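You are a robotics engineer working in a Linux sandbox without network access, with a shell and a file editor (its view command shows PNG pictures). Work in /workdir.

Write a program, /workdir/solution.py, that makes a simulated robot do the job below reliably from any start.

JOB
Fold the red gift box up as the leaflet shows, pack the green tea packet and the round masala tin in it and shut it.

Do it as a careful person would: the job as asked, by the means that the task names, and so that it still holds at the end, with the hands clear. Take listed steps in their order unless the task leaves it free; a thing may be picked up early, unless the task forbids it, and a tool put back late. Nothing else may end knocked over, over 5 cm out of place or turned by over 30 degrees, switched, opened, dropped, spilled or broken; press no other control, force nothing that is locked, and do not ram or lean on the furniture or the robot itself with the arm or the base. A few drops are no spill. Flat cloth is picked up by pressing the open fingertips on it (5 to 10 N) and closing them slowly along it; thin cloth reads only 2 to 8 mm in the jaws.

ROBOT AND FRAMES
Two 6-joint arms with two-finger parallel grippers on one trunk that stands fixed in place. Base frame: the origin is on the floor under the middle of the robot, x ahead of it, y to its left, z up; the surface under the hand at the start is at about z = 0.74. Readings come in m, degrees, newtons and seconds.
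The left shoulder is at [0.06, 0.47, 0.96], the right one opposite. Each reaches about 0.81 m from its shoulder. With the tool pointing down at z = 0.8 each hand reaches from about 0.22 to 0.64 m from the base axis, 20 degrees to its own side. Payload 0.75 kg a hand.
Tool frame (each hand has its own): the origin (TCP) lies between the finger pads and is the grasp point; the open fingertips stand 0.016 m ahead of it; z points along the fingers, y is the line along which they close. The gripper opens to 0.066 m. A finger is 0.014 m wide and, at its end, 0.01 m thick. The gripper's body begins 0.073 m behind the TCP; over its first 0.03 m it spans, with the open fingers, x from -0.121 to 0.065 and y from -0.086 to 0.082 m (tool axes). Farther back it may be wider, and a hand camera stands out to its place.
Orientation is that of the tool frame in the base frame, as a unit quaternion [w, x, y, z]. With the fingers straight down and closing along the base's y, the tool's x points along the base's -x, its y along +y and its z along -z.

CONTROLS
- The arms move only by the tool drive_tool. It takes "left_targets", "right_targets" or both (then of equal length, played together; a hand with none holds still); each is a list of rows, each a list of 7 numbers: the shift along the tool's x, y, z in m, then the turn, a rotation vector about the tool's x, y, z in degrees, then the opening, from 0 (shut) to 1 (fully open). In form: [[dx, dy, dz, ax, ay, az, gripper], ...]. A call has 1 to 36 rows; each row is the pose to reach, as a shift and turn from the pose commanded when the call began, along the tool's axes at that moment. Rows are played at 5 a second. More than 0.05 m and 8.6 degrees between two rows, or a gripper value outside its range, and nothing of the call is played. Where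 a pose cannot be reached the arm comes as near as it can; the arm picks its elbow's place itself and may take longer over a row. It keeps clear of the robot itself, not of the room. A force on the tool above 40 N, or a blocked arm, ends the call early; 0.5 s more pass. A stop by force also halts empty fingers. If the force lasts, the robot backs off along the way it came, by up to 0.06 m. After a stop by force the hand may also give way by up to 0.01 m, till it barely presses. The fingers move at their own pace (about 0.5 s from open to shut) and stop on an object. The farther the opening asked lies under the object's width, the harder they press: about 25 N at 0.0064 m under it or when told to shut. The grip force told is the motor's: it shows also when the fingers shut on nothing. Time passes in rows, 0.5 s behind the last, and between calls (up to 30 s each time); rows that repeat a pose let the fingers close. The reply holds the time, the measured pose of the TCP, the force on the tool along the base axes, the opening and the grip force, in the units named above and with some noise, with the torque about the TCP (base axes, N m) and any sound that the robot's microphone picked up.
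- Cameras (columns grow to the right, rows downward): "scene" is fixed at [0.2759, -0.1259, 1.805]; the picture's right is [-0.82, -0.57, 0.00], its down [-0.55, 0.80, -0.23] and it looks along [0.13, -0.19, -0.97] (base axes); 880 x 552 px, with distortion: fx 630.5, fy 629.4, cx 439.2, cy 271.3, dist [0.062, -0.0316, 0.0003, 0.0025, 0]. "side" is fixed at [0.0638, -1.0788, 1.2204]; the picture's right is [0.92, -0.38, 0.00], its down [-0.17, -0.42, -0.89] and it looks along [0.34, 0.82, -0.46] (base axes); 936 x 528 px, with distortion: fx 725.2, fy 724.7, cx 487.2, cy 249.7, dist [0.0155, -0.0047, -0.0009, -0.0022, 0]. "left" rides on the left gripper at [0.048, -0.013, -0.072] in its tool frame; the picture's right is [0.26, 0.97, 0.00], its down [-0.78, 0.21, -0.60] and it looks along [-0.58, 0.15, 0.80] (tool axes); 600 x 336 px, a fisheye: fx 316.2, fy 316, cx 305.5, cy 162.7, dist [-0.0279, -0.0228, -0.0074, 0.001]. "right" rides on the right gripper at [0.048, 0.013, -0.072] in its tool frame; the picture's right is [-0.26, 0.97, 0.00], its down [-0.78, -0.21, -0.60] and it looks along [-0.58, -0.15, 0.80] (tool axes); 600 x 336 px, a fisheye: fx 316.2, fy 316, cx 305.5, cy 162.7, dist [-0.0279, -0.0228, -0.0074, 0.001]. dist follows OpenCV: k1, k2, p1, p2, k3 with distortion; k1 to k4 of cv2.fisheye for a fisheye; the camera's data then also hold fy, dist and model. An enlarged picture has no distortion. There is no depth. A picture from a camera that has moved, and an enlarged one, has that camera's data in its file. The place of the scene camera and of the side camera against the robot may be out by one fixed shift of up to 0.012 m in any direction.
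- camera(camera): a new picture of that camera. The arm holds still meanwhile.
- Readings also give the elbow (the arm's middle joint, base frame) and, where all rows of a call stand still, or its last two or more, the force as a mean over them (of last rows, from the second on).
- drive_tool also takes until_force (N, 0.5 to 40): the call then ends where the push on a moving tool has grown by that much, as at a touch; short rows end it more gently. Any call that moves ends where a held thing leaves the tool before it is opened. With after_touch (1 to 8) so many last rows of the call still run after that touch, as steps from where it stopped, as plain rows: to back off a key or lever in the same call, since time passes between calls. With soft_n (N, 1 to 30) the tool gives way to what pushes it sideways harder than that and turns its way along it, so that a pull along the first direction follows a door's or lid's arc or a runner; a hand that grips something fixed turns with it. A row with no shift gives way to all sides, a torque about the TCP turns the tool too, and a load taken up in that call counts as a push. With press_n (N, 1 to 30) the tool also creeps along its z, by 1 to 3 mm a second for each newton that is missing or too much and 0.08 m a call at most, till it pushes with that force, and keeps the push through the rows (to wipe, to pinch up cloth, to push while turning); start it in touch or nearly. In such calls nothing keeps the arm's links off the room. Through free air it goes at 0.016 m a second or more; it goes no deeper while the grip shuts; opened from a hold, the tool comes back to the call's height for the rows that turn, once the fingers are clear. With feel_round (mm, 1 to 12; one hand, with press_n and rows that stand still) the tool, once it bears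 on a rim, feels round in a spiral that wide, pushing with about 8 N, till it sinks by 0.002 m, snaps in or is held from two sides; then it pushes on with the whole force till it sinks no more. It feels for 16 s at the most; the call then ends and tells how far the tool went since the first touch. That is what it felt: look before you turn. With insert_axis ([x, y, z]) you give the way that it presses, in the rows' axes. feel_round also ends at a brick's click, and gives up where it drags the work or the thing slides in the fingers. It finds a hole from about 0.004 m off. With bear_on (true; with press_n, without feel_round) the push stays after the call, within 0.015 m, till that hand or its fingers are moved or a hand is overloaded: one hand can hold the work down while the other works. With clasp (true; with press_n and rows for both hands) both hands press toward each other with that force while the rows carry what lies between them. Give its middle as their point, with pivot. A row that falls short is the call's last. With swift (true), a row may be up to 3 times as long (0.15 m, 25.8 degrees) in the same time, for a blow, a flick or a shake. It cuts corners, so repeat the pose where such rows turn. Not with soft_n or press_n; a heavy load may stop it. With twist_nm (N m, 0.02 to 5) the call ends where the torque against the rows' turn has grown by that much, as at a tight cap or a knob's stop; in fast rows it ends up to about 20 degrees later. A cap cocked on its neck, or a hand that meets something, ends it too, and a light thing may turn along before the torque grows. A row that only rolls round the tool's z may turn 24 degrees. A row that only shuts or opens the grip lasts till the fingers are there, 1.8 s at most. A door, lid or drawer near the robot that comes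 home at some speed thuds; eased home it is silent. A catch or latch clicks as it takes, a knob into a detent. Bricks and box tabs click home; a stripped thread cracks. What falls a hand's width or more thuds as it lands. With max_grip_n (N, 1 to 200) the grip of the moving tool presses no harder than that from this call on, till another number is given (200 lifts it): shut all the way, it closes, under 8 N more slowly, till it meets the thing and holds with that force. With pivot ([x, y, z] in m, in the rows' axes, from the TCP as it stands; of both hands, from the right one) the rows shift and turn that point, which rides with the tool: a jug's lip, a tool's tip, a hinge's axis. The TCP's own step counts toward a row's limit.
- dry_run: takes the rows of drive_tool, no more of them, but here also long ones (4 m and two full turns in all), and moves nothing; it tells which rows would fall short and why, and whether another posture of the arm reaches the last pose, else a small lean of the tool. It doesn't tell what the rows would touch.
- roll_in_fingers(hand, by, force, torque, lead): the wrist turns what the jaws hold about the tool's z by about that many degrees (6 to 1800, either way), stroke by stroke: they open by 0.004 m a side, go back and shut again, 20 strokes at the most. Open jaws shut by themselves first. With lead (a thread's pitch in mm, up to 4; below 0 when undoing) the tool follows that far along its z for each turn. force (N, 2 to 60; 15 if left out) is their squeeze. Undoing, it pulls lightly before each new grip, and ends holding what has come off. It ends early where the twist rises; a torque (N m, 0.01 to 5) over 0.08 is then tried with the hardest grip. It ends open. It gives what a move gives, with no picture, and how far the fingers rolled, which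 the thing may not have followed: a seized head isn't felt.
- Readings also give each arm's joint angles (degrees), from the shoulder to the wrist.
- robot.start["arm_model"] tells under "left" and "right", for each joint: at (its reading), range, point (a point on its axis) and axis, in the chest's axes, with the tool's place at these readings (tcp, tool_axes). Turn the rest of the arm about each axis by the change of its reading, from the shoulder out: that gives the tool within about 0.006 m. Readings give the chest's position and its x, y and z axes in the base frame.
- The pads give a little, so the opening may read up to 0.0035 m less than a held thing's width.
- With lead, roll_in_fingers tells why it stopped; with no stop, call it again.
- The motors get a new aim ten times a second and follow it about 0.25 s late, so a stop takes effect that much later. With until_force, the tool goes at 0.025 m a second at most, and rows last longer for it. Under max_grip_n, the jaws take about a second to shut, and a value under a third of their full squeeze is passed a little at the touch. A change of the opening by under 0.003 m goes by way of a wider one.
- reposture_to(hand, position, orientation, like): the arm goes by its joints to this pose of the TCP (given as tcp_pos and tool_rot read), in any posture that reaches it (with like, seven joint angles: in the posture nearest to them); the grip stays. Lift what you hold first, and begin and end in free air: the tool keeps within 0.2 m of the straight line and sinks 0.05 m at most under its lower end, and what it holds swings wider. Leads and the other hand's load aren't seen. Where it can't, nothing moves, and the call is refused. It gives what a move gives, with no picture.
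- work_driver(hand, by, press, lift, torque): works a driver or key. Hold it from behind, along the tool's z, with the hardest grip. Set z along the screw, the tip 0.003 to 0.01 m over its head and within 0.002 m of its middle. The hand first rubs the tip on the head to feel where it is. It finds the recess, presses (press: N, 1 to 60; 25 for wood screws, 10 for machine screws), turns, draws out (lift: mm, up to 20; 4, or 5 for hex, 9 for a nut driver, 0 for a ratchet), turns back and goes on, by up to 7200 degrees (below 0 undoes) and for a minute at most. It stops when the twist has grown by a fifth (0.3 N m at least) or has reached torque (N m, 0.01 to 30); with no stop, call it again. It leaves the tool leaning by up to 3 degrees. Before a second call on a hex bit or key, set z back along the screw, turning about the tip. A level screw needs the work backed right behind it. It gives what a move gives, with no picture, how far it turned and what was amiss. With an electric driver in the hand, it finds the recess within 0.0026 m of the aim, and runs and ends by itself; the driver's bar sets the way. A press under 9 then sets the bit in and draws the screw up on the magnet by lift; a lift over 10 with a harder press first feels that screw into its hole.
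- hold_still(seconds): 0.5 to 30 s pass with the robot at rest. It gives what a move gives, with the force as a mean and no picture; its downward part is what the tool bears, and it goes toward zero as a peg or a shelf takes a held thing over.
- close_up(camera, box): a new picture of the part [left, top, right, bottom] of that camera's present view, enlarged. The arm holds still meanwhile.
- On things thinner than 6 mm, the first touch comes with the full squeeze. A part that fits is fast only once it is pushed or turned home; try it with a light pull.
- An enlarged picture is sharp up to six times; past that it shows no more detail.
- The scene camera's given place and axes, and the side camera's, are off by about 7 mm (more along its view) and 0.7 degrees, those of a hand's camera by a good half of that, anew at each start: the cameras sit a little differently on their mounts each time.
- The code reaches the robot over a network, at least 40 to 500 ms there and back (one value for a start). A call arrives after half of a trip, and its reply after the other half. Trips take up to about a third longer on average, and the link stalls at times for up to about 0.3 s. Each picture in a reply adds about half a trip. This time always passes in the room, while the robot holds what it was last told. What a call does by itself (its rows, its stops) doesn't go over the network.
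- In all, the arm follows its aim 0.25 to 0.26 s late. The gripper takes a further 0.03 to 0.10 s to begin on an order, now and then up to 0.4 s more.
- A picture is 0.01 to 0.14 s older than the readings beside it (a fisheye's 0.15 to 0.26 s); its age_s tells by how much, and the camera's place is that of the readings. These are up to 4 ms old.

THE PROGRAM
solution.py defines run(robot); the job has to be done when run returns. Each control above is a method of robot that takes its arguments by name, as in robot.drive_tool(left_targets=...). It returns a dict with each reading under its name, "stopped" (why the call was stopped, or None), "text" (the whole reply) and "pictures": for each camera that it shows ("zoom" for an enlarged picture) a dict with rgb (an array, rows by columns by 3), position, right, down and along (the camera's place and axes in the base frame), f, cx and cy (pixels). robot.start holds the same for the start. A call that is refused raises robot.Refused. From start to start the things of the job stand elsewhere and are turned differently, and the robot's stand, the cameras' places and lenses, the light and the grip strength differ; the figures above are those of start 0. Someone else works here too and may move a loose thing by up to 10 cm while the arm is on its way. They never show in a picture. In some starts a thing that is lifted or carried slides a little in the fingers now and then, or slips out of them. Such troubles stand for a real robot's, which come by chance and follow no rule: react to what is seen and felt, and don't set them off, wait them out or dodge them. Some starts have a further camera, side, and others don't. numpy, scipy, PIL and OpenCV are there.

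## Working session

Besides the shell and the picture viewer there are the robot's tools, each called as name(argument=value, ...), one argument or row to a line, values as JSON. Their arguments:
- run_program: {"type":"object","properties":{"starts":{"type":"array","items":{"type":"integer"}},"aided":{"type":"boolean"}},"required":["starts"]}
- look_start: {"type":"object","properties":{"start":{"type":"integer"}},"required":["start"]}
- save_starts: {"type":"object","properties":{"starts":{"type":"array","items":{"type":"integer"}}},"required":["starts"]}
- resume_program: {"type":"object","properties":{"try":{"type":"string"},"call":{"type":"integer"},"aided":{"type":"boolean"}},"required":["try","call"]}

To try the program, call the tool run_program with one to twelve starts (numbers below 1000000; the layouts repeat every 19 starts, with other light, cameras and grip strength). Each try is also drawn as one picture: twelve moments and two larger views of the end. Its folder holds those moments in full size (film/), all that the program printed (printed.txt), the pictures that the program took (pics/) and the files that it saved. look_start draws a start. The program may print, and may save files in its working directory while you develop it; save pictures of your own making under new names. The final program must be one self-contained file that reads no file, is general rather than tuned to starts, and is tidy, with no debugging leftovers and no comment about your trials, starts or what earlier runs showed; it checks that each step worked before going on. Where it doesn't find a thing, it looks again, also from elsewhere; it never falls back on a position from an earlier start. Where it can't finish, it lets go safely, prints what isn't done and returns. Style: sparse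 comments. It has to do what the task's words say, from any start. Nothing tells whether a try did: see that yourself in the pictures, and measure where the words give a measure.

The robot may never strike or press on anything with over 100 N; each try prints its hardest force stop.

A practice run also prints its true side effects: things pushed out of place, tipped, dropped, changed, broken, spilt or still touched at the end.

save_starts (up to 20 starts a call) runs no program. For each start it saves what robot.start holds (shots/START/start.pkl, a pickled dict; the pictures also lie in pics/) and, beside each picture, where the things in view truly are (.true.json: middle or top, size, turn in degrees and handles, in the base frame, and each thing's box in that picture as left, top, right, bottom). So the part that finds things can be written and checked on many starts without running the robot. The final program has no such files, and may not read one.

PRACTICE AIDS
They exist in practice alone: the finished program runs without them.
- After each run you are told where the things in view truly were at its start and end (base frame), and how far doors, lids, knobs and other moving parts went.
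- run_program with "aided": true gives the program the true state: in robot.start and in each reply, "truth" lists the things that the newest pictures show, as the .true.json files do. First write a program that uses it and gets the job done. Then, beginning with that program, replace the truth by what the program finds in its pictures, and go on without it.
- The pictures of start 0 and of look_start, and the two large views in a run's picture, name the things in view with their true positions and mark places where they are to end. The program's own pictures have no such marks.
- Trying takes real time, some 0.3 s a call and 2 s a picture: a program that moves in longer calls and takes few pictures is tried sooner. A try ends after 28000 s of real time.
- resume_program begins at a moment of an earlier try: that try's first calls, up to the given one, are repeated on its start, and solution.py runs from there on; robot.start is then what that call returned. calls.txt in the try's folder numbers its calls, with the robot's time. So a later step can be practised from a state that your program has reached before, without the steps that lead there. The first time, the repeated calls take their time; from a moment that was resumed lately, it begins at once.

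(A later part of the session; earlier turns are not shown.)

```bash
cd /workdir; wc -l src/*.py; cat src/h_job.py
```

```text
   276 src/a_motion.py
   136 src/b_shapes.py
   278 src/c_vision.py
   308 src/d_paths.py
   225 src/e_room.py
    91 src/f_eyes.py
   338 src/g_worker.py
   422 src/h_job.py
   126 src/z_dev.py
  2200 total


WORK = V(0.39, -0.14)


def side_options(s, outers, bends, share):
    return [{("outer", s): outer, ("rim", s): share * bend, ("inner", s): (1 - share) * bend} for outer in outers for bend in bends]


def side_team(s, ears, roll, holder):
    paths = [inner_flap(s).path(), back_ear_path(s), front_ear_path(s)] * ears + [raise_side_path(s, 0, 17), roll_side_path(s)] * roll
    return [("right", [path]) for path in paths] + [("left", [holder(-s)])]


class Job(Worker):
    """Each step tells True if its work is done; else it makes one move toward that and looks at the outcome."""

    def get_ready(self, hand):
        if hand in self.calibrated:
            return True
        if self.room.board is None:
            view = self.eyes.view("scene", self.eyes.scene)
            self.room.board = find_board(view, red_middle(view))
            for name, arm in self.arm.items():
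                self.body.repose(name, arm.aim)
        self.calibrate(hand)

    def clear_place(self):
        for name in THINGS:
            if name not in self.room.things and not self.carrying:
                self.find_thing(name)
        near = [name for name, at in self.room.things.items() if np.linalg.norm(at[:2] - WORK) < 0.225]
        if not near and not self.carrying:
            return True
        self.set_aside(near[0] if near else None)

    def lift_flap(self, flaps, angle):
        flap, = self.reach("right", Flap.path, [(flap,) for flap in flaps])
        arm, length = self.arm["right"], flap.length
        inset, lean, push = min(9, (66 - length * cosd(angle)) / 2 + 1.5), -2.2 if angle < 7 else -0.6, 19
        self.go("right", [flap.pose(inset, lean, 66, up=9)], 0.02)
        self.body.settle("right")
        self.go("right", [flap.pose(inset, lean, 66, n, up) for n, up in ((0, 2), (push / 3, 0.5), (push, 0), (push, 0))], 0.004)
        # The tool rocks till the pinning finger bears enough of a load that the squeeze can't make slip.
        for k in range(8):
            pinned = k > 0 and (lean > -1 or arm.torque @ place(self.at)[1] @ flap.axis < 0.15)
            if pinned and (arm.force[2] > 18.5 or push >= 30):
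                break
            lean, push = lean + 0.25 * (not pinned), min(push + 0.7 * (21.5 - arm.force[2]) * (k > 0), 30)
            self.go("right", [flap.pose(inset, lean, 66, push)])
        self.go("right", [flap.pose(inset, lean, 66, push, 0, length * cosd(angle) + inset - 10)] * 4, limit=10)
        inset = np.clip(1000 * arm.width + 1 - length * cosd(angle), 0, 14)

        a = np.arange(angle, 90)
        x, z = inset + 10 + length * cosd(a), length * sind(a) - 1
        up = z[0] * cosd(lean) - x[0] * sind(lean)
        leans, widths, rows = np.degrees(np.arctan2(z, x) - np.arcsin(up / np.hypot(x, z))), np.sqrt(x * x + z * z - up * up) - 10, []
        # The edge creeps off the fingertip, so the lift is brisk.
        for lean in np.linspace(lean, flap.lean, 8)[1:]:
            width = np.interp(lean, leans, widths)
            rows.append(flap.pose(inset, lean, width, np.interp(lean, (10, 40), (0.9 * push, 0.72 * push)), 0, max(width - 11, 0)))
        self.body.move(turn=8, right=self.world(rows))
        self.wait(1.5)
        free = [flap.pose(inset, lean, *w) for w in ((width, 5), (width / 2 + 33, 5), (66, 5), (66, 0, 5), (66, 0, 10))]
        self.go("right", free + [backed(free[-1], 20), backed(free[-1], 40)], limit=200)

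    def lift_ear(self, wall, s):
        ear = wall + " ear", s
        self.expect({}, between(ear, 0, 60))
        self.lift_flap(ear_flaps(wall, s), self.angle(ear))
        self.expect({ear: 28})
        self.look(focus=(90 * s, 70 * END[wall], 15))

    def make_handle(self):
        """Pressing on the flat blank doesn't turn it, so an ear is lifted to hold it by."""
        if has_handle(self.angles):
            return True
        ears = [("front", 1), ("back", 1), ("back", -1), ("front", -1)]
        ears = [(wall, s) for wall, s in ears if self.angle((wall + " ear", s)) > 6] or ears
        teams = [[("right", [flap.path() for flap in ear_flaps(*ear)]), ("right", ear_grips(*ear, 30))] for ear in ears]
        self.lift_ear(*ears[self.bring(teams)])

    def raise_wall(self, wall):
        """A lifted ear serves as the handle."""
        angle = self.angle(wall)
        if angle > 80:
            return True
        ears = {s: self.angle((wall + " ear", s)) for s in (1, -1)}
        sides = [s for s in ears if ears[s] > max(6, ears[-s]) and angle < 20] or list(ears)
        lifted = {s: angle >= 20 or ears[s] > 22 for s in sides}
        teams = [[("right", [end_wall_path(wall, s, angle, ears[s] if lifted[s] else 32)])]
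                 + [("right", [flap.path() for flap in ear_flaps(wall, s)])] * (not lifted[s]) for s in sides]
        s = sides[self.bring(teams, (0.35, -0.15, -104) if wall == "back" else (0.38, -0.14, -60))]
        if not lifted[s]:
            return self.lift_ear(wall, s)
        ear = wall + " ear", s
        path = self.enter("right", end_wall_path, (wall, s, angle, ears[s]))
        self.expect({wall: 85, ear: 0}, between(wall, 0, 100, 2), between(ear, -24, 60, 4))
        self.go("right", path["shut"], 0.004)
        self.body.move(turn=5, right=self.world(path["bend"]))
        self.wait(6)
        self.go("right", path["ease"] + path["leave"])
        self.look(focus=(60 * s, 50 * END[wall], 30))

    def bend(self, s):
        return self.angle(("rim", s)) + self.angle(("inner", s))

    def to_side(self, s, ears=True):
        """Side 1 gets its ears first and is rolled last; the left hand holds the box from the other side."""
        holder = pin_path if self.angle(("outer", -s)) < 10 else clamp_path
        self.bring([side_team(s, ears, s < 0 or not ears, holder)], (0.37, -0.14, -98) if s > 0 else (0.39, -0.14, 85))
        return holder

    def crease_side(self, s):
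        bend = self.bend(s)
        if bend > 13:
            return True
        self.let_go()
        self.to_side(s)
        self.lift_flap([inner_flap(s)], bend)
        self.expect({("rim", s): 4, ("inner", s): 12}, side_options(s, [0], range(0, 49, 3), 0.28))
        self.look(focus=(150 * s, 0, 10))

    def fold_ear(self, wall, s):
        ear = wall + " ear", s
        if self.angle(ear) > 79:
            return True
        self.hold("left", self.to_side(s), (-s,))
        path = self.enter("right", *((back_ear_path, (s,)) if wall == "back" else (front_ear_path, (s, self.angle(ear) - 4))), step=0.015)
        self.expect({ear: 87}, between(wall, 68, 100, 2), between(ear, -9, 111))
        self.go("right", path.get("shut", []) + path["bend"], 0.008)
        self.wait(5)
        self.go("right", path["ease"] + path["leave"], 0.015)
        self.look(focus=(70 * s, 0, 30))

    def roll_side(self, s):
        outer, bend = self.angle(("outer", s)), self.bend(s)
        if outer > 85 and bend > 165:
            return True
        self.hold("left", self.to_side(s, ears=False), (-s,))
        options = side_options(s, range(0, 101, 8), range(15, 160, 12), 0.5) + side_options(s, (87, 90, 93), [180], 0.5)
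        if bend < 55:
            path = self.enter("right", raise_side_path, (s, outer, bend))
            self.body.settle("right")
            self.expect({("outer", s): 51, ("rim", s): 42, ("inner", s): 32}, options)
            self.go("right", path["raise"], 0.006)
            self.wait(2)
            self.go("right", path["ease"], 0.015)
            self.go("right", path["crease"], 0.006)
            self.go("right", path["leave"], 0.012)
        else:
            path, top = self.enter("right", roll_side_path, (s,)), press_side_path(s)
            self.expect({(name, s): 90 for name in ("outer", "rim", "inner", "front ear", "back ear")}, options)
            self.go("right", path["roll"], 0.006)
            self.go("right", path["squeeze"], limit=22)
            self.go("right", path["leave"] + top["enter"][:1] * 3 + top["enter"][1:], 0.02, 200)
            self.body.settle("right", tol=0.001)
            self.go("right", top["press"], 0.003)
            self.go("right", top["leave"], 0.012)
        self.look(focus=(85 * s, 0, 40))

    def grasps(self, name, leans):
        """Per hand that reaches the thing, its best way to pick it up: (hand, turn, lean, flip), the best first."""
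        found, points = [], np.vstack([self.box_points()[::2], self.room.thing_points(name)])
        for hand in HANDS:
            ways = [(min(margin, 14) - 0.2 * abs(lean - leans[0]) - 4 * flip + 9 * (hand in self.calibrated), hand, turn, lean, flip)
                    for lean in leans for turn in range(0, 360, 30 if name == TIN else 180)
                    for flip, margin in enumerate(self.room.margin(hand, pick_path(name, turn, lean), self.room.things[name][None], points=points)[0]) if margin > 1]
            found += [max(ways)] if ways else []
        return [way[1:] for way in sorted(found, reverse=True)]

    def has(self, hand, name):
        return abs(1000 * self.arm[hand].width - (54.5 if name == TIN else 50.5)) < 5

    def pick(self, name, hand, turn, lean, flip):
        path, near = pick_path(name, turn, lean), self.room.things[name]
        self.travel_to(hand, path["enter"][0], flip, near)
        self.wait()
        at, score = find_thing(self.eyes.view(hand), name, near, 42)
        at[2] = near[2] + (at[2] - near[2] + 90) % 180 - 90 if name == TEA else near[2]
        if score < 0.4:
            return self.find_thing(name)
        self.room.things[name] = at
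        if distance(at, near) > 20:
            return
        self.go(hand, path["enter"][:2], 0.02, at=at)
        self.body.settle(hand, tol=0.001)
        self.go(hand, path["enter"][2:] * 2, 0.008, at=at)
        self.go(hand, opened(path["enter"][-1], 30, *[0] * 6), limit=16, at=at)
        del self.room.things[name]
        self.carrying[hand] = name, turn, lean
        self.go(hand, [opened(point, 0)[0] for point in path["leave"]], 0.015, at=at)
        self.check_load()

    def check_load(self):
        for hand, (name, _, _) in list(self.carrying.items()):
            if not self.has(hand, name):
                del self.carrying[hand]
                raise Trouble("the %s is not in the hand" % name)

    def set_down(self, hand, path, at=None):
        above, near, end = path["enter"]
        self.go(hand, opened(above, 0) + opened(near, 0), 0.012, at=at)
        self.body.settle(hand, tol=0.001)
        self.go(hand, opened(end, 0, 0), 0.005, at=at)
        del self.carrying[hand]
        self.go(hand, [end] * 4 + path["leave"], 0.012, 200, at)

    def get_at(self, name):
        """Rakes a thing in that lies too far out, or else slides the box away from it."""
        at, points = self.room.things[name], np.vstack([self.box_points()[::2], self.room.thing_points(name)])
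        hand = min(HANDS, key=lambda hand: np.linalg.norm((at - self.arm[hand].shoulder)[:2]))
        out = (at - self.arm[hand].shoulder)[:2]
        for aside in (0, 20, -20, 40, -40) if np.linalg.norm(out) > 0.57 else ():
            ground = V(*at[:2], np.degrees(np.arctan2(out[1], out[0])) + aside)
            length = np.clip(1000 * (np.linalg.norm(out) - 0.55) / cosd(aside), 35, 110)
            extent, end = to_local(ground, thing_corners(name, at))[:, 0].max(), to_world(ground, -length * X)
            for path in (rake_path(extent, length, lean) for lean in (30, 40, 50)):
                if self.room.off_board(end) < -28 and self.room.margin(hand, path, ground[None], points=points)[0, 0] > 1:
                    self.travel_to(hand, path["enter"][0], False, ground)
                    self.body.settle(hand, tol=0.0015)
                    self.go(hand, path["enter"] + path["pull"] + path["leave"], 0.008, at=ground)
                    return self.find_thing(name)
        slide = self.plan([[]], self.at + 0.15 * unit((self.at - at) * (1, 1, 0)))[1]
        if slide is None:
            raise Trouble("no hand reaches the %s" % name)
        self.slide(*slide)

    def set_aside(self, name):
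        """Lays the thing, or the one in a hand, on a free part of the board from where it can be packed."""
        if not self.carrying:
            grasps = self.grasps(name, (15, 0, 30, 40))
            if not grasps:
                return self.get_at(name)
            self.pick(name, *grasps[0])
        for hand, (name, turn, lean) in list(self.carrying.items()):
            grid = np.stack(np.meshgrid(np.arange(-375, 376, 30), np.arange(-165, 166, 33), 0), -1).reshape(-1, 3)
            spots, points = to_world(self.room.board, grid)[:, :2], np.vstack([self.box_points()[::3], self.room.thing_points()])
            free = cKDTree(points[:, :2]).query(spots)[0]
            sight = np.linspace(np.insert(spots, 2, BOARD_Z, 1), self.eyes.pose("scene")[0], 40, axis=1)[:, 1:]
            spots = np.array([(*spot, yaw) for spot in spots[(free > 0.072) & (self.room.open_air(sight) > 20)] for yaw in range(0, 360, 30)])
            path, flip = pick_path(name, turn, lean), int(self.arm[hand].aim[4] < 0)
            margin = self.room.margin(hand, path, spots, points=points)[:, flip]
            box_at_work = [(*(WORK + 0.13 * V(cosd(a), sind(a))), z) for a in range(0, 360, 30) for z in (0.8, 0.89, 0.97)]
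            points = np.vstack([box_at_work, self.room.thing_points()])
            later = np.max([self.room.margin(hand, pick_path(name, t, LEAN[name]), spots, points=points).max(-1) for t in (0, 180)], 0)
            margin = np.minimum(margin, later)
            if margin.max() < 2:
                raise Trouble("there is no free place for the %s" % name)
            spot = spots[(np.minimum(margin, 10) + 120 * np.minimum(np.linalg.norm(spots[:, :2] - WORK, axis=1), 0.42) - 99 * (margin < 2)).argmax()]
            self.travel_to(hand, path["enter"][0], flip, spot)
            self.check_load()
            self.set_down(hand, path, spot)
            self.room.things[name] = spot
            self.park(hand)
            self.check_things()

    def find_packed(self, name, views, near):
        at, score = max((find_thing(view, name, self.in_world(near), 54, 2) for view in views), key=lambda found: found[1])
        if score > 0.35 and (np.abs(self.in_box(at)[:2]) < (62, 36)).all():
            self.packed[name] = self.in_box(at)
        else:
            self.packed.pop(name, None)

    def pack(self, name):
        if name in self.packed:
            return True
        self.let_go()
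        s = -1 if TIN in self.packed and self.packed[TIN][0] < 0 else 1
        middle = berth(name, s)

        def team(hand):
            return [(hand, [path]) for path in [pack_path(name, middle)] + [nudge_path(s, *middle[:2])] * (name == TIN)]

        if self.carrying and team_margin(self.room, team(*self.carrying), self.at[None], self.angles)[0] < 0:
            return self.set_aside(name)
        if not self.carrying:
            if name not in self.room.things:
                self.find_thing(name)
                if (np.abs(self.in_box(self.room.things[name])[:2]) < (62, 36)).all():
                    self.packed[name] = self.in_box(self.room.things.pop(name))
                    return None
            hands = [grasp[0] for grasp in self.grasps(name, [LEAN[name]])]
            if not hands:
                return self.set_aside(name)
            hand = hands[self.bring([team(hand) for hand in hands])]
            self.park(partner(hand))
            for grasp in self.grasps(name, [LEAN[name]]):
                if grasp[0] == hand:
                    self.pick(name, *grasp)
        for hand in list(self.carrying):
            self.reach(hand, pack_path, [(name, middle)])
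            self.check_load()
            at, score = find_thing(self.eyes.view(hand), name, self.in_world(middle), 18, 88)
            slip = (self.in_box(at) - middle)[:2] * (score > 0.4)
            self.set_down(hand, pack_path(name, middle[:2] - slip * (0, 1)))
            self.find_packed(name, self.look(hand, (0, 0, 0)), middle)

    def make_room(self):
        """Pushes the tin to one side of the box, so that the packet can lie beside it."""
        if TEA in self.packed or TIN not in self.packed or abs(self.packed[TIN][0]) > 35:
            return True
        x, y, _ = self.packed[TIN]
        variant = -1 if x < 0 else 1, x, np.clip(y, -10, 18)
        hand = HANDS[self.bring([[(hand, [nudge_path(*variant)])] for hand in HANDS])]
        self.park(partner(hand))
        path = self.enter(hand, nudge_path, variant)
        self.go(hand, path["push"], 0.004)
        self.go(hand, path["leave"], 0.012)
        self.find_packed(TIN, self.look(hand, (0, 0, 0)), V(40 * variant[0], y, 0))

    def fold_wing(self, s):
        wing = "wing", s
        if self.angle(wing) > 85:
            return True

        def sweep():
            return wing_path(s, lid_offset(self.angles, 112))

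        hand = HANDS[self.bring([[(hand, [sweep()]), (partner(hand), [clamp_path(-s)])] for hand in HANDS])]
        self.park(hand)
        self.hold(partner(hand), clamp_path, (-s,))
        path = self.enter(hand, sweep, step=0.015)
        self.expect({wing: 91}, between(wing, -9, 120))
        self.go(hand, path["bend"], 0.008)
        self.wait(5)
        self.go(hand, path["ease"] + path["leave"], 0.012)
        self.let_go()
        self.look(hand, (40 * s, 40, 100))

    def lid_paths(self, *makes):
        return [[("right", [make(sign, self.angle("back"), self.angle("lid")) for sign in (1, -1)]) for make in makes]]

    def on_lid(self, make):
        return self.enter("right", lambda sign: make(sign, self.angle("back"), self.angle("lid"), self.angle("tuck")), (1,), (-1,))

    def fold_tuck(self):
        if self.angle("tuck") > 38:
            return True
        self.park("left")
        self.bring(self.lid_paths(tuck_path, shut_path), (0.41, -0.14, -88))
        path = self.on_lid(tuck_path)
        self.expect({"tuck": 47}, between("tuck", -6, 90))
        self.go("right", path["shut"] + path["bend"])
        self.wait(4)
        self.go("right", path["ease"] + path["leave"])
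        self.look(focus=(0, 30, 110))

    def shut_lid(self):
        if self.angle("back") + self.angle("lid") > 176:
            return True
        self.bring(self.lid_paths(shut_path), (0.41, -0.14, -88))
        path = self.on_lid(shut_path)
        self.expect({"lid": 90, "tuck": 90, "back": 90}, between("lid", -9, 96), between("tuck", 30, 130, 5))
        self.go("right", path["fold"], 0.005)
        self.body.settle("right", tol=0.0015)
        self.go("right", path["carry"], 0.012)
        self.go("right", path["press"], 0.012)
        self.wait(4)
        self.go("right", path["leave"], 0.01)
        self.look(focus=(0, 0, 50))

    def hands_off(self):
        for hand in sorted(set(HANDS) - set(self.carrying), key=lambda hand: hand in self.holding):
            try:
                self.let_go() if hand in self.holding else self.withdraw(hand)
            except (Trouble, self.robot.Refused):
                self.holding.pop(hand, None)

    def achieve(self, step, *args, moves=10):
        """Repeats a step till its work is done. After trouble the hands let go and the box is looked at anew."""
        lost, reason = False, "it didn't come out right"
        for _ in range(moves):
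            try:
                if lost and self.calibrated:
                    self.look("left" if "right" in self.carrying else "right")
                    self.check_load()
                lost = False
                if step(*args):
                    return
            except (Trouble, self.robot.Refused) as trouble:
                lost, reason = True, str(trouble)
                self.hands_off()
        raise Trouble(reason)

    def steps(self):
        return [
            ("finding the box and the things", self.get_ready, "right"),
            ("clearing a place", self.clear_place),
            ("laying the blank in reach", self.get_ready, "left"),
            ("lifting an ear", self.make_handle),
            ("the front wall", self.raise_wall, "front"),
            ("the back wall", self.raise_wall, "back"),
            *[step for s in (1, -1) for step in (("creasing a side", self.crease_side, s), ("a back ear", self.fold_ear, "back", s), ("a front ear", self.fold_ear, "front", s))],
            ("the left side wall", self.roll_side, -1),
            ("the right side wall", self.roll_side, 1),
            ("packing the tin", self.pack, TIN),
            ("making room for the tea", self.make_room),
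            ("packing the tea", self.pack, TEA),
            ("the left wing", self.fold_wing, -1),
            ("the right wing", self.fold_wing, 1),
            ("the tuck flap", self.fold_tuck),
            ("shutting the lid", self.shut_lid),
        ]

    def finish(self):
        self.hands_off()
        for move in [lambda: self.set_aside(None)] * bool(self.carrying) + [lambda: self.park("left"), lambda: self.park("right")]:
            try:
                move()
            except (Trouble, self.robot.Refused) as trouble:
                print("While clearing away:", trouble)

    def work(self, first=0):
        steps = self.steps()
        for k, (_, step, *args) in list(enumerate(steps))[first:]:
            try:
                self.achieve(step, *args)
            except Trouble as trouble:
                print("Stopped: %s. Not done: %s." % (trouble, ", ".join(dict.fromkeys(step[0] for step in steps[k:]))))
                break
        self.finish()
```

```bash
cd /workdir; cat src/d_paths.py
```

```text
# Waypoints are (place in mm, orientation, opening in mm, push in N) in the box's frame. s = 1 is its right side.

def raised(point, mm):
    return (point[0] + mm * Z, *point[1:3], 0)


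def backed(point, mm):
    return (point[0] - mm * point[1][:, 2], *point[1:3], 0)


def opened(point, *openings):
    return [(*point[:2], g, point[3]) for g in openings]


def pushed(point, *pushes):
    return [(*point[:3], n) for n in pushes]


class Flap:
    """A flat flap to raise: one fingertip pins the card behind its crease, the other hooks its edge, and the tool leans."""

    def __init__(self, hinge, out, length, tool_x, lean=48):
        self.hinge, self.out, self.length, self.lean = V(*hinge, 2), out, length, lean
        self.axis, self.R = np.cross(out, Z), aimed(-Z, tool_x)

    def pose(self, inset, lean, width, push=0, up=0, grip=None):
        S = rot(self.axis, lean)
        return (self.hinge - self.out * (inset + 10) + S @ self.out * (width / 2 + 10) + up * Z, S @ self.R, width if grip is None else grip, push)

    def path(self):
        return [self.pose(5, 0, 66, up=45)] + [self.pose(5, lean, 66 - lean / 3) for lean in np.linspace(0, self.lean + 1, 5)]


END = {"front": -1, "back": 1}


def ear_flaps(wall, s):
    return [Flap((s * 83.3, END[wall] * 79), s * X, 52, sign * END[wall] * Y) for sign in (-1, 1)]


def inner_flap(s):
    return Flap((s * 148.7, 0), s * X, 56.6, Y, 42)


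def on_ear(wall, s, angle, ear, opening=0, push=0, skew=30, sign=1):
    t = V(0, END[wall] * cosd(angle), sind(angle))
    e = cosd(ear) * s * X + sind(ear) * END[wall] * np.cross(X, t)
    return (V(s * 83.3, END[wall] * 56, 1) + 33 * t + 29 * e, aimed(-cosd(skew) * e - sind(skew) * t, -sign * t), opening, push)


def ear_grip(wall, s, ear, skew=30, sign=1):
    """Pinches a lifted ear of a wall that lies flat."""
    held = on_ear(wall, s, 0, 56, 0, 0, skew, sign)
    R, across = held[1], V(-s * sind(56), 0, cosd(56))
    p = V(s * (83.3 + 40 * cosd(ear)), END[wall] * (89 + skew / 5), 1 + 40 * sind(ear)) + 10 * R[:, 2]
    entry = (p + 5 * across, R, 28, 0)
    shut = [(p + off * across, R, g, 0) for off, g in ((2, 20), (1, 12), (1, 0), (2, 0), (3, 0))]
    return {"enter": [backed(entry, 42), entry],
            "hold": shut + pushed(held, 2, 2) + opened(held, 6, 6, 0, 0, 0),
            "leave": opened(held, 0, 14, 28) + [entry, backed(entry, 42)]}


def ear_grips(wall, s, ear):
    return [ear_grip(wall, s, ear, skew, sign) for skew in (0, 30, -20) for sign in (1, -1)]


def end_wall_path(wall, s, angle, ear):
    """By its ear the wall is bent well past upright, since it springs back."""
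    turns = V(0, 15, 30, 60, 80, 95, 115, 134, 142, 146)
    ears = V(56, 52, 45, 25, 5, -5, -12, -20, -26, -28)
    entry, free = on_ear(wall, s, angle, ear, 30), on_ear(wall, s, 86, 0)
    grip = ear_grip(wall, s, ear) if angle < 20 else {"enter": [backed(entry, 42), entry], "hold": opened(entry, 20, 10, 0, 0, 0)}
    return {"enter": grip["enter"],
            "shut": grip["hold"],
            "bend": [on_ear(wall, s, a, e, 0, 1 if a < 140 else 4) for a, e in zip(turns, ears) if a > angle + 5],
            "ease": [on_ear(wall, s, a, e) for a, e in ((134, -20), (115, -12), (95, -5))] + [free],
            "leave": opened(free, 20, 36, 36) + [backed(opened(free, 36)[0], 50)]}


def back_ear_path(s):
    t, z = V(0, cosd(84), sind(84)), -V(s * sind(54) * cosd(15), -sind(54) * sind(15), cosd(54))
    R = aimed(z, -Z)
    tips = V((-7, -10, 0), (-7, 10, 0), (7, -10, 0), (7, 10, 0)) @ R.T

    def behind(ear, height, r=42):
        e, n = cosd(ear) * s * X + sind(ear) * np.cross(X, t), sind(ear) * s * X - cosd(ear) * np.cross(X, t)
        return (V(s * 83.3, 56, 1) + r * e + height * t + n * (1 - (tips @ n).min()), R, 0, 0)

    sweep = ((0, 17, 40), (20, 17, 40), (38, 18, 40), (55, 18, 40), (72, 19, 40), (90, 19, 40), (115, 18, 41), (137, 16, 43), (144, 15, 44))
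    return {"enter": [backed(behind(-18, 20), 45), behind(-18, 16)],
            "bend": [behind(*w) for w in sweep],
            "ease": [behind(*w) for w in ((120, 14), (100, 12), (85, 11), (60, 11))],
            "leave": [backed(behind(60, 11), 70)]}


def front_ear_path(s, start=-4):
    def pinch(ear, wall=85, opening=0):
        t = V(0, -cosd(wall), sind(wall))
        e = cosd(ear) * s * X + sind(ear) * np.cross(t, X)
        return (V(s * 83.3, -56, 1) + 38 * e + 30 * t, aimed(-t, e), opening, 0)

    entry = pinch(start, 86, 30)
    return {"enter": [backed(entry, 42), entry],
            "shut": opened(entry, 15, 0, 0, 0),
            "bend": [pinch(a) for a in np.linspace(start, 152, 11)[1:]],
            "ease": [pinch(130), pinch(110), pinch(95, 86), pinch(88, 88), pinch(88, 88)],
            "leave": opened(pinch(88, 88), 8, 16, 24, 24) + [backed(pinch(88, 88, 24), 42)]}


def by_side(s, x, z, lean=0, opening=0, push=0, y=-12):
    w = V(-s * sind(lean), 0, -cosd(lean))
    return (V(s * x, y, z), aimed(w, Y), opening, push * w)


def raise_side_path(s, outer, bend):
    """Shut fingers push the side's free edge up, then break the crease of its rim."""
    def at_edge(outer, bend):
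        a = outer + bend
        x, z = V(86, 1) + sum(r * V(cosd(b), sind(b)) for r, b in ((57.9, outer), (4.8, outer + 0.28 * bend), (1, a - 90), (56.6 - 12 * (a > 90), a)))
        return by_side(s, x + 10, max(z - 12 * (a <= 90), 3))

    def corner(x, z, lean=35):
        return by_side(s, x + 10 * cosd(lean), z - 10 * sind(lean), lean)

    x = abs(at_edge(outer, bend)[0][0])
    crease = ((132, 20), (128, 25), (121, 35), (111, 43), (99, 48), (87, 50), (86, 58), (85, 66), (82, 71), (79, 69))
    return {"enter": [by_side(s, x + 10, 45), by_side(s, x + 10, 11)],
            "raise": [by_side(s, x + 8, 3), by_side(s, x, 3), by_side(s, x - 3, 3)]
            + [at_edge(*w) for w in ((5, 30), (10, 34), (20, 38), (32, 40), (48, 42), (62, 42), (75, 42))],
            "ease": [at_edge(60, 38), at_edge(40, 34), corner(175, 70, 15), corner(165, 30), corner(150, 18)],
            "crease": [corner(*w) for w in crease] + [by_side(s, 86.5, 62.5, 35, push=6), by_side(s, 84.5, 61.5, 20, push=10)] + [by_side(s, 83, 60, push=14)] * 2,
            "leave": [by_side(s, 85, 66), by_side(s, 100, 90, 10), by_side(s, 115, 97, 10, 30), by_side(s, 141, 85, 28, 66)]}


def roll_side_path(s):
    """One finger rolls the inner wall over while the other backs the outer wall; then both squeeze."""
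    def inner(x, z, lean, opening=66):
        return by_side(s, x + opening / 2 * cosd(lean), z - opening / 2 * sind(lean), lean, opening)

    def between(x, z, lean, outer=88.5):
        return inner(x, z, lean, (outer - x) / cosd(lean))

    over = ((62, 66, 28, 102), (58, 65, 28, 93), (52, 63, 28), (48, 50, 14), (50, 35, 0), (53, 22, 0, 88), (58, 14, 0, 88), (64, 11, 0, 87), (68, 11, 0, 87))
    return {"enter": [inner(112, 100, 28)],
            "roll": [inner(110, 80, 28), inner(102, 68, 28), inner(82, 69, 28), inner(62, 67, 28)] + [between(*w) for w in over],
            "squeeze": [by_side(s, 83.6 - max(g - 7, 0) / 2, 11, 0, g) for g in (14, 10, 6, 0, 0, 0, 0, 0)],
            "leave": opened(by_side(s, 83.6, 12), 12, 24, 24) + [by_side(s, 83.6, 82, 0, 24)]}


def press_side_path(s):
    top = by_side(s, 83.6, 60, y=-5)
    return {"enter": [raised(top, 24), raised(top, 6)],
            "press": pushed(top, 0, 0, 6, 6, 12, 12, 18, 18, 24, 24, 24),
            "leave": [*pushed(top, 12, 0), raised(top, 30)]}


def pin_path(s):
    """Open fingertips press the flat side wall on the board."""
    z = V(-s * sind(40), 0, -cosd(40))
    point = (V(s * 115, 0, 6.5), aimed(z, -Z), 66, 0)
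    return {"enter": [raised(backed(point, 40), 20), raised(point, 8)],
            "hold": pushed(point, 0, 0, 7, 14, 14),
            "leave": [point, raised(point, 15), raised(backed(point, 50), 30)]}


def clamp_path(s, tilt=50):
    """The fingers pinch the front wall from the side and press it on the board."""
    point = (V(s * 27, -57, 41), aimed(V(-s * sind(tilt), 0, -cosd(tilt)), -Z), 30, 0)
    return {"enter": [raised(point, 45), point],
            "hold": opened(point, 15, 0, 0, 0, 0) + [(*point[:2], 0, n) for n in (5, 10, 10)],
            "leave": opened(point, 0, 15, 30, 30) + [raised(point, 45)]}


def lifted_ears(angles):
    return [(wall, s) for wall in END for s in (1, -1) if angles.get(wall, 0) < 20 < angles.get((wall + " ear", s), 0)]


def has_handle(angles):
    return angles.get("front", 0) > 50 or bool(lifted_ears(angles))


def handle_paths(angles, back):
    """Holds to slide the box by: its front wall, a lifted ear, or else the flat card, with the tool leaning back."""
    if angles.get("front", 0) > 50:
        S = rot(X, 90 - angles["front"])
        points = [(V(s * 28, -56, 1) + S @ V(0, 0, 37), S @ aimed(V(-s * sind(tilt), 0, -cosd(tilt)), sign * X), 30, 0)
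                  for tilt in (0, 28) for s in (1, -1) for sign in (1, -1)]
        return [{"enter": [raised(p, 50), p], "hold": opened(p, 15, 0, 0, 0, 0), "leave": opened(p, 0, 15, 30, 30) + [raised(p, 50)]} for p in points]
    if has_handle(angles):
        return [path for wall, s in lifted_ears(angles) for path in ear_grips(wall, s, angles[wall + " ear", s])]
    back = unit(back * (1, 1, 0))
    points = [(V(x, y, 2 + 7 * sind(lean)), aimed(-back * sind(lean) - Z * cosd(lean), back), 0, 0)
              for lean in (20, 38) for x, y in ((0, 20), (115, 0), (-115, 0), (0, 170), (175, 0), (-175, 0))]
    return [{"enter": [raised(p, 45), raised(p, 7)], "hold": pushed(p, 0, 6, 12, 12), "leave": [*pushed(p, 5, 0), raised(p, 40)]} for p in points]


def lid_offset(angles, height):
    """How far the open lid lies behind the back crease at this height."""
    back = angles["back"]
    return 58 * cosd(back) + (height - 58) * cosd(back + angles.get("lid", 0))


def wing_path(s, offset=0):
    z = V(-s * sind(60), 0, -cosd(60))

    def sweep(wing, brace=None):
        y = 56 + offset
        c = V(s * (81.2 + 38 * cosd(wing)), y - 38 * sind(wing), 112) + V(s * sind(wing), cosd(wing), 0) * (1 + 5 * abs(cosd(wing)))
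        opening = 50 if brace is None else y + brace - c[1] - 5
        return (c + (5 + opening / 2) * Y, aimed(z, -Z), opening, 0)

    return {"enter": [backed(sweep(-20), 40), sweep(-20)],
            "bend": [sweep(w) for w in range(0, 111, 11)] + [sweep(122, 10), sweep(135, 4), sweep(146, 1), sweep(158, 1), sweep(158, 1)],
            "ease": [sweep(135, 4), sweep(110), sweep(90), sweep(75)],
            "leave": [backed(sweep(75), 50)]}


def upright(angle):
    return V(0, cosd(angle), sind(angle))


def tuck_crease(back, lid):
    return V(0, 56, 1) + 58 * upright(back) + 109 * upright(back + lid)


def tuck_path(sign, back=90, lid=0, start=0):
    def pinch(tuck, opening=0, push=0):
        t = upright(back + lid + tuck)
        return (tuck_crease(back, lid) + 30 * t, aimed(-t, sign * X), opening, -push * upright(back + lid))

    rest = pinch(48, 26)
    return {"enter": [backed(pinch(start, 30), 45), pinch(start, 30)],
            "shut": opened(pinch(start), 15, 0, 0, 0) + [pinch(start, 0, 4)],
            "bend": [pinch(a, 0, 4) for a in np.linspace(start, 88, 10)[1:]],
            "ease": [pinch(a, 0, 2) for a in (78, 68, 58, 48)],
            "leave": opened(rest, 8, 20, 26) + [backed(rest, 45)]}


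def shut_path(sign, back=90, lid=0, tuck=47):
    """One finger lies on the lid and the other keeps the tuck bent, till the tuck is inside the front wall."""
    def fold(tuck, r, gap):
        a = back + lid
        c, m = tuck_crease(back, lid), upright(a + 90)
        finger = c + r * upright(a + tuck) + upright(a + tuck - 90)
        opening = (finger - c) @ m + 1 + gap
        return (finger - m * opening / 2, aimed(-upright(a), sign * X), opening, 0)

    def carry(turn, lean, opening, r):
        a = max(90 + turn, back + lid)
        c = tuck_crease(back, a - back) - r * upright(a) + upright(a - 90)
        return (c + upright(a - lean + 90) * opening / 2, aimed(-upright(a - lean), sign * X), opening, 0)

    down = ((0, 0, 31, 10), (10, 7, 31, 14), (20, 14, 31, 18), (26, 15, 27.5, 21), (32, 16, 24, 24), (38, 17, 24, 25), (48, 19, 24, 26), (58, 21, 24, 27), (70, 23, 24, 28))
    flat = ((72, 38, 28, 27), (74, 56, 42, 26), (76, 76, 62, 25), (83, 83, 62, 25), (90, 90, 62, 25))
    end = carry(*flat[-1])
    return {"enter": [backed(fold(tuck, 40, 12), 35), backed(fold(tuck, 40, 12), 5)],
            "fold": [fold(a, r, gap) for a, r, gap in ((60, 37, 12), (75, 34, 12), (90, 32, 12), (100, 31, 10)) if a > tuck],
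            "carry": [carry(*w) for w in down],
            "press": [carry(*w) for w in flat] + pushed(end, 5, 5),
            "leave": [end, raised(end, 60)]}


def pick_path(name, turn, lean):
    """In the thing's frame. The tool's x points along turn and its body leans the other way."""
    ahead = V(cosd(turn), sind(turn), 0)
    point = (ahead * (-16 if name == TEA else 0) + (3 + 7 * sind(lean)) * Z, aimed(ahead * sind(lean) - Z * cosd(lean), ahead), 66, 0)
    return {"enter": [raised(point, 60), raised(point, 20), point], "leave": [raised(point, 20), raised(point, 80)]}


def rake_path(extent, length, lean):
    """In a frame whose x points away from the arm: the fingers go down beyond a thing and draw it nearer."""
    R = aimed(X * sind(lean) - Z * cosd(lean), X)
    start, end, free = ((V(extent + x, 0, 4 + 7 * sind(lean)), R, 24, 0) for x in (28, 12 - length, 26 - length))
    return {"enter": [raised(start, 50), start], "pull": [end], "leave": [free, raised(free, 50)]}


LEAN = {TIN: 20, TEA: 12}


def berth(name, s):
    """Where a thing is set down in the box when the tin goes to side s: its middle and yaw."""
    return V(-23 * s, 4, 90) if name == TEA else V(14 * s, 16, 0)


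def pack_path(name, middle):
    lean, opening = LEAN[name], 59 if name == TEA else 63
    point = (V(middle[0], middle[1] - 16 * (name == TEA), 6 + 7 * sind(lean)), aimed(Y * sind(lean) - Z * cosd(lean), Y), opening, 0)
    return {"enter": [raised(point, 85), raised(point, 20), point], "leave": [raised(point, 20), raised(point, 85)]}


def nudge_path(s, x, y):
    """Shut fingers push the tin from x to side s of the box."""
    R = aimed(Y * sind(LEAN[TIN]) - Z * cosd(LEAN[TIN]), Y)
    start, end, free = ((V(s * (u - 38), y, 10), R, 0, 0) for u in (s * x - 9, 42, 34))
    return {"enter": [raised(start, 75), start], "push": [end, end], "leave": [free, raised(free, 75)]}


def key_poses(path):
    """A thinned list of a path's waypoints that still bounds it."""
    legs = list(path.values()) if isinstance(path, dict) else [path]
    keys = legs[0][:1]
    for point, last in ((point, point is leg[-1]) for leg in legs for point in leg):
        apart, turned = (6, 2) if last else (28, 9)
        if all(np.linalg.norm(point[0] - k[0]) > apart or np.trace(point[1] @ k[1].T) < 1 + 2 * cosd(turned) for k in keys):
            keys.append(point)
    return keys
```

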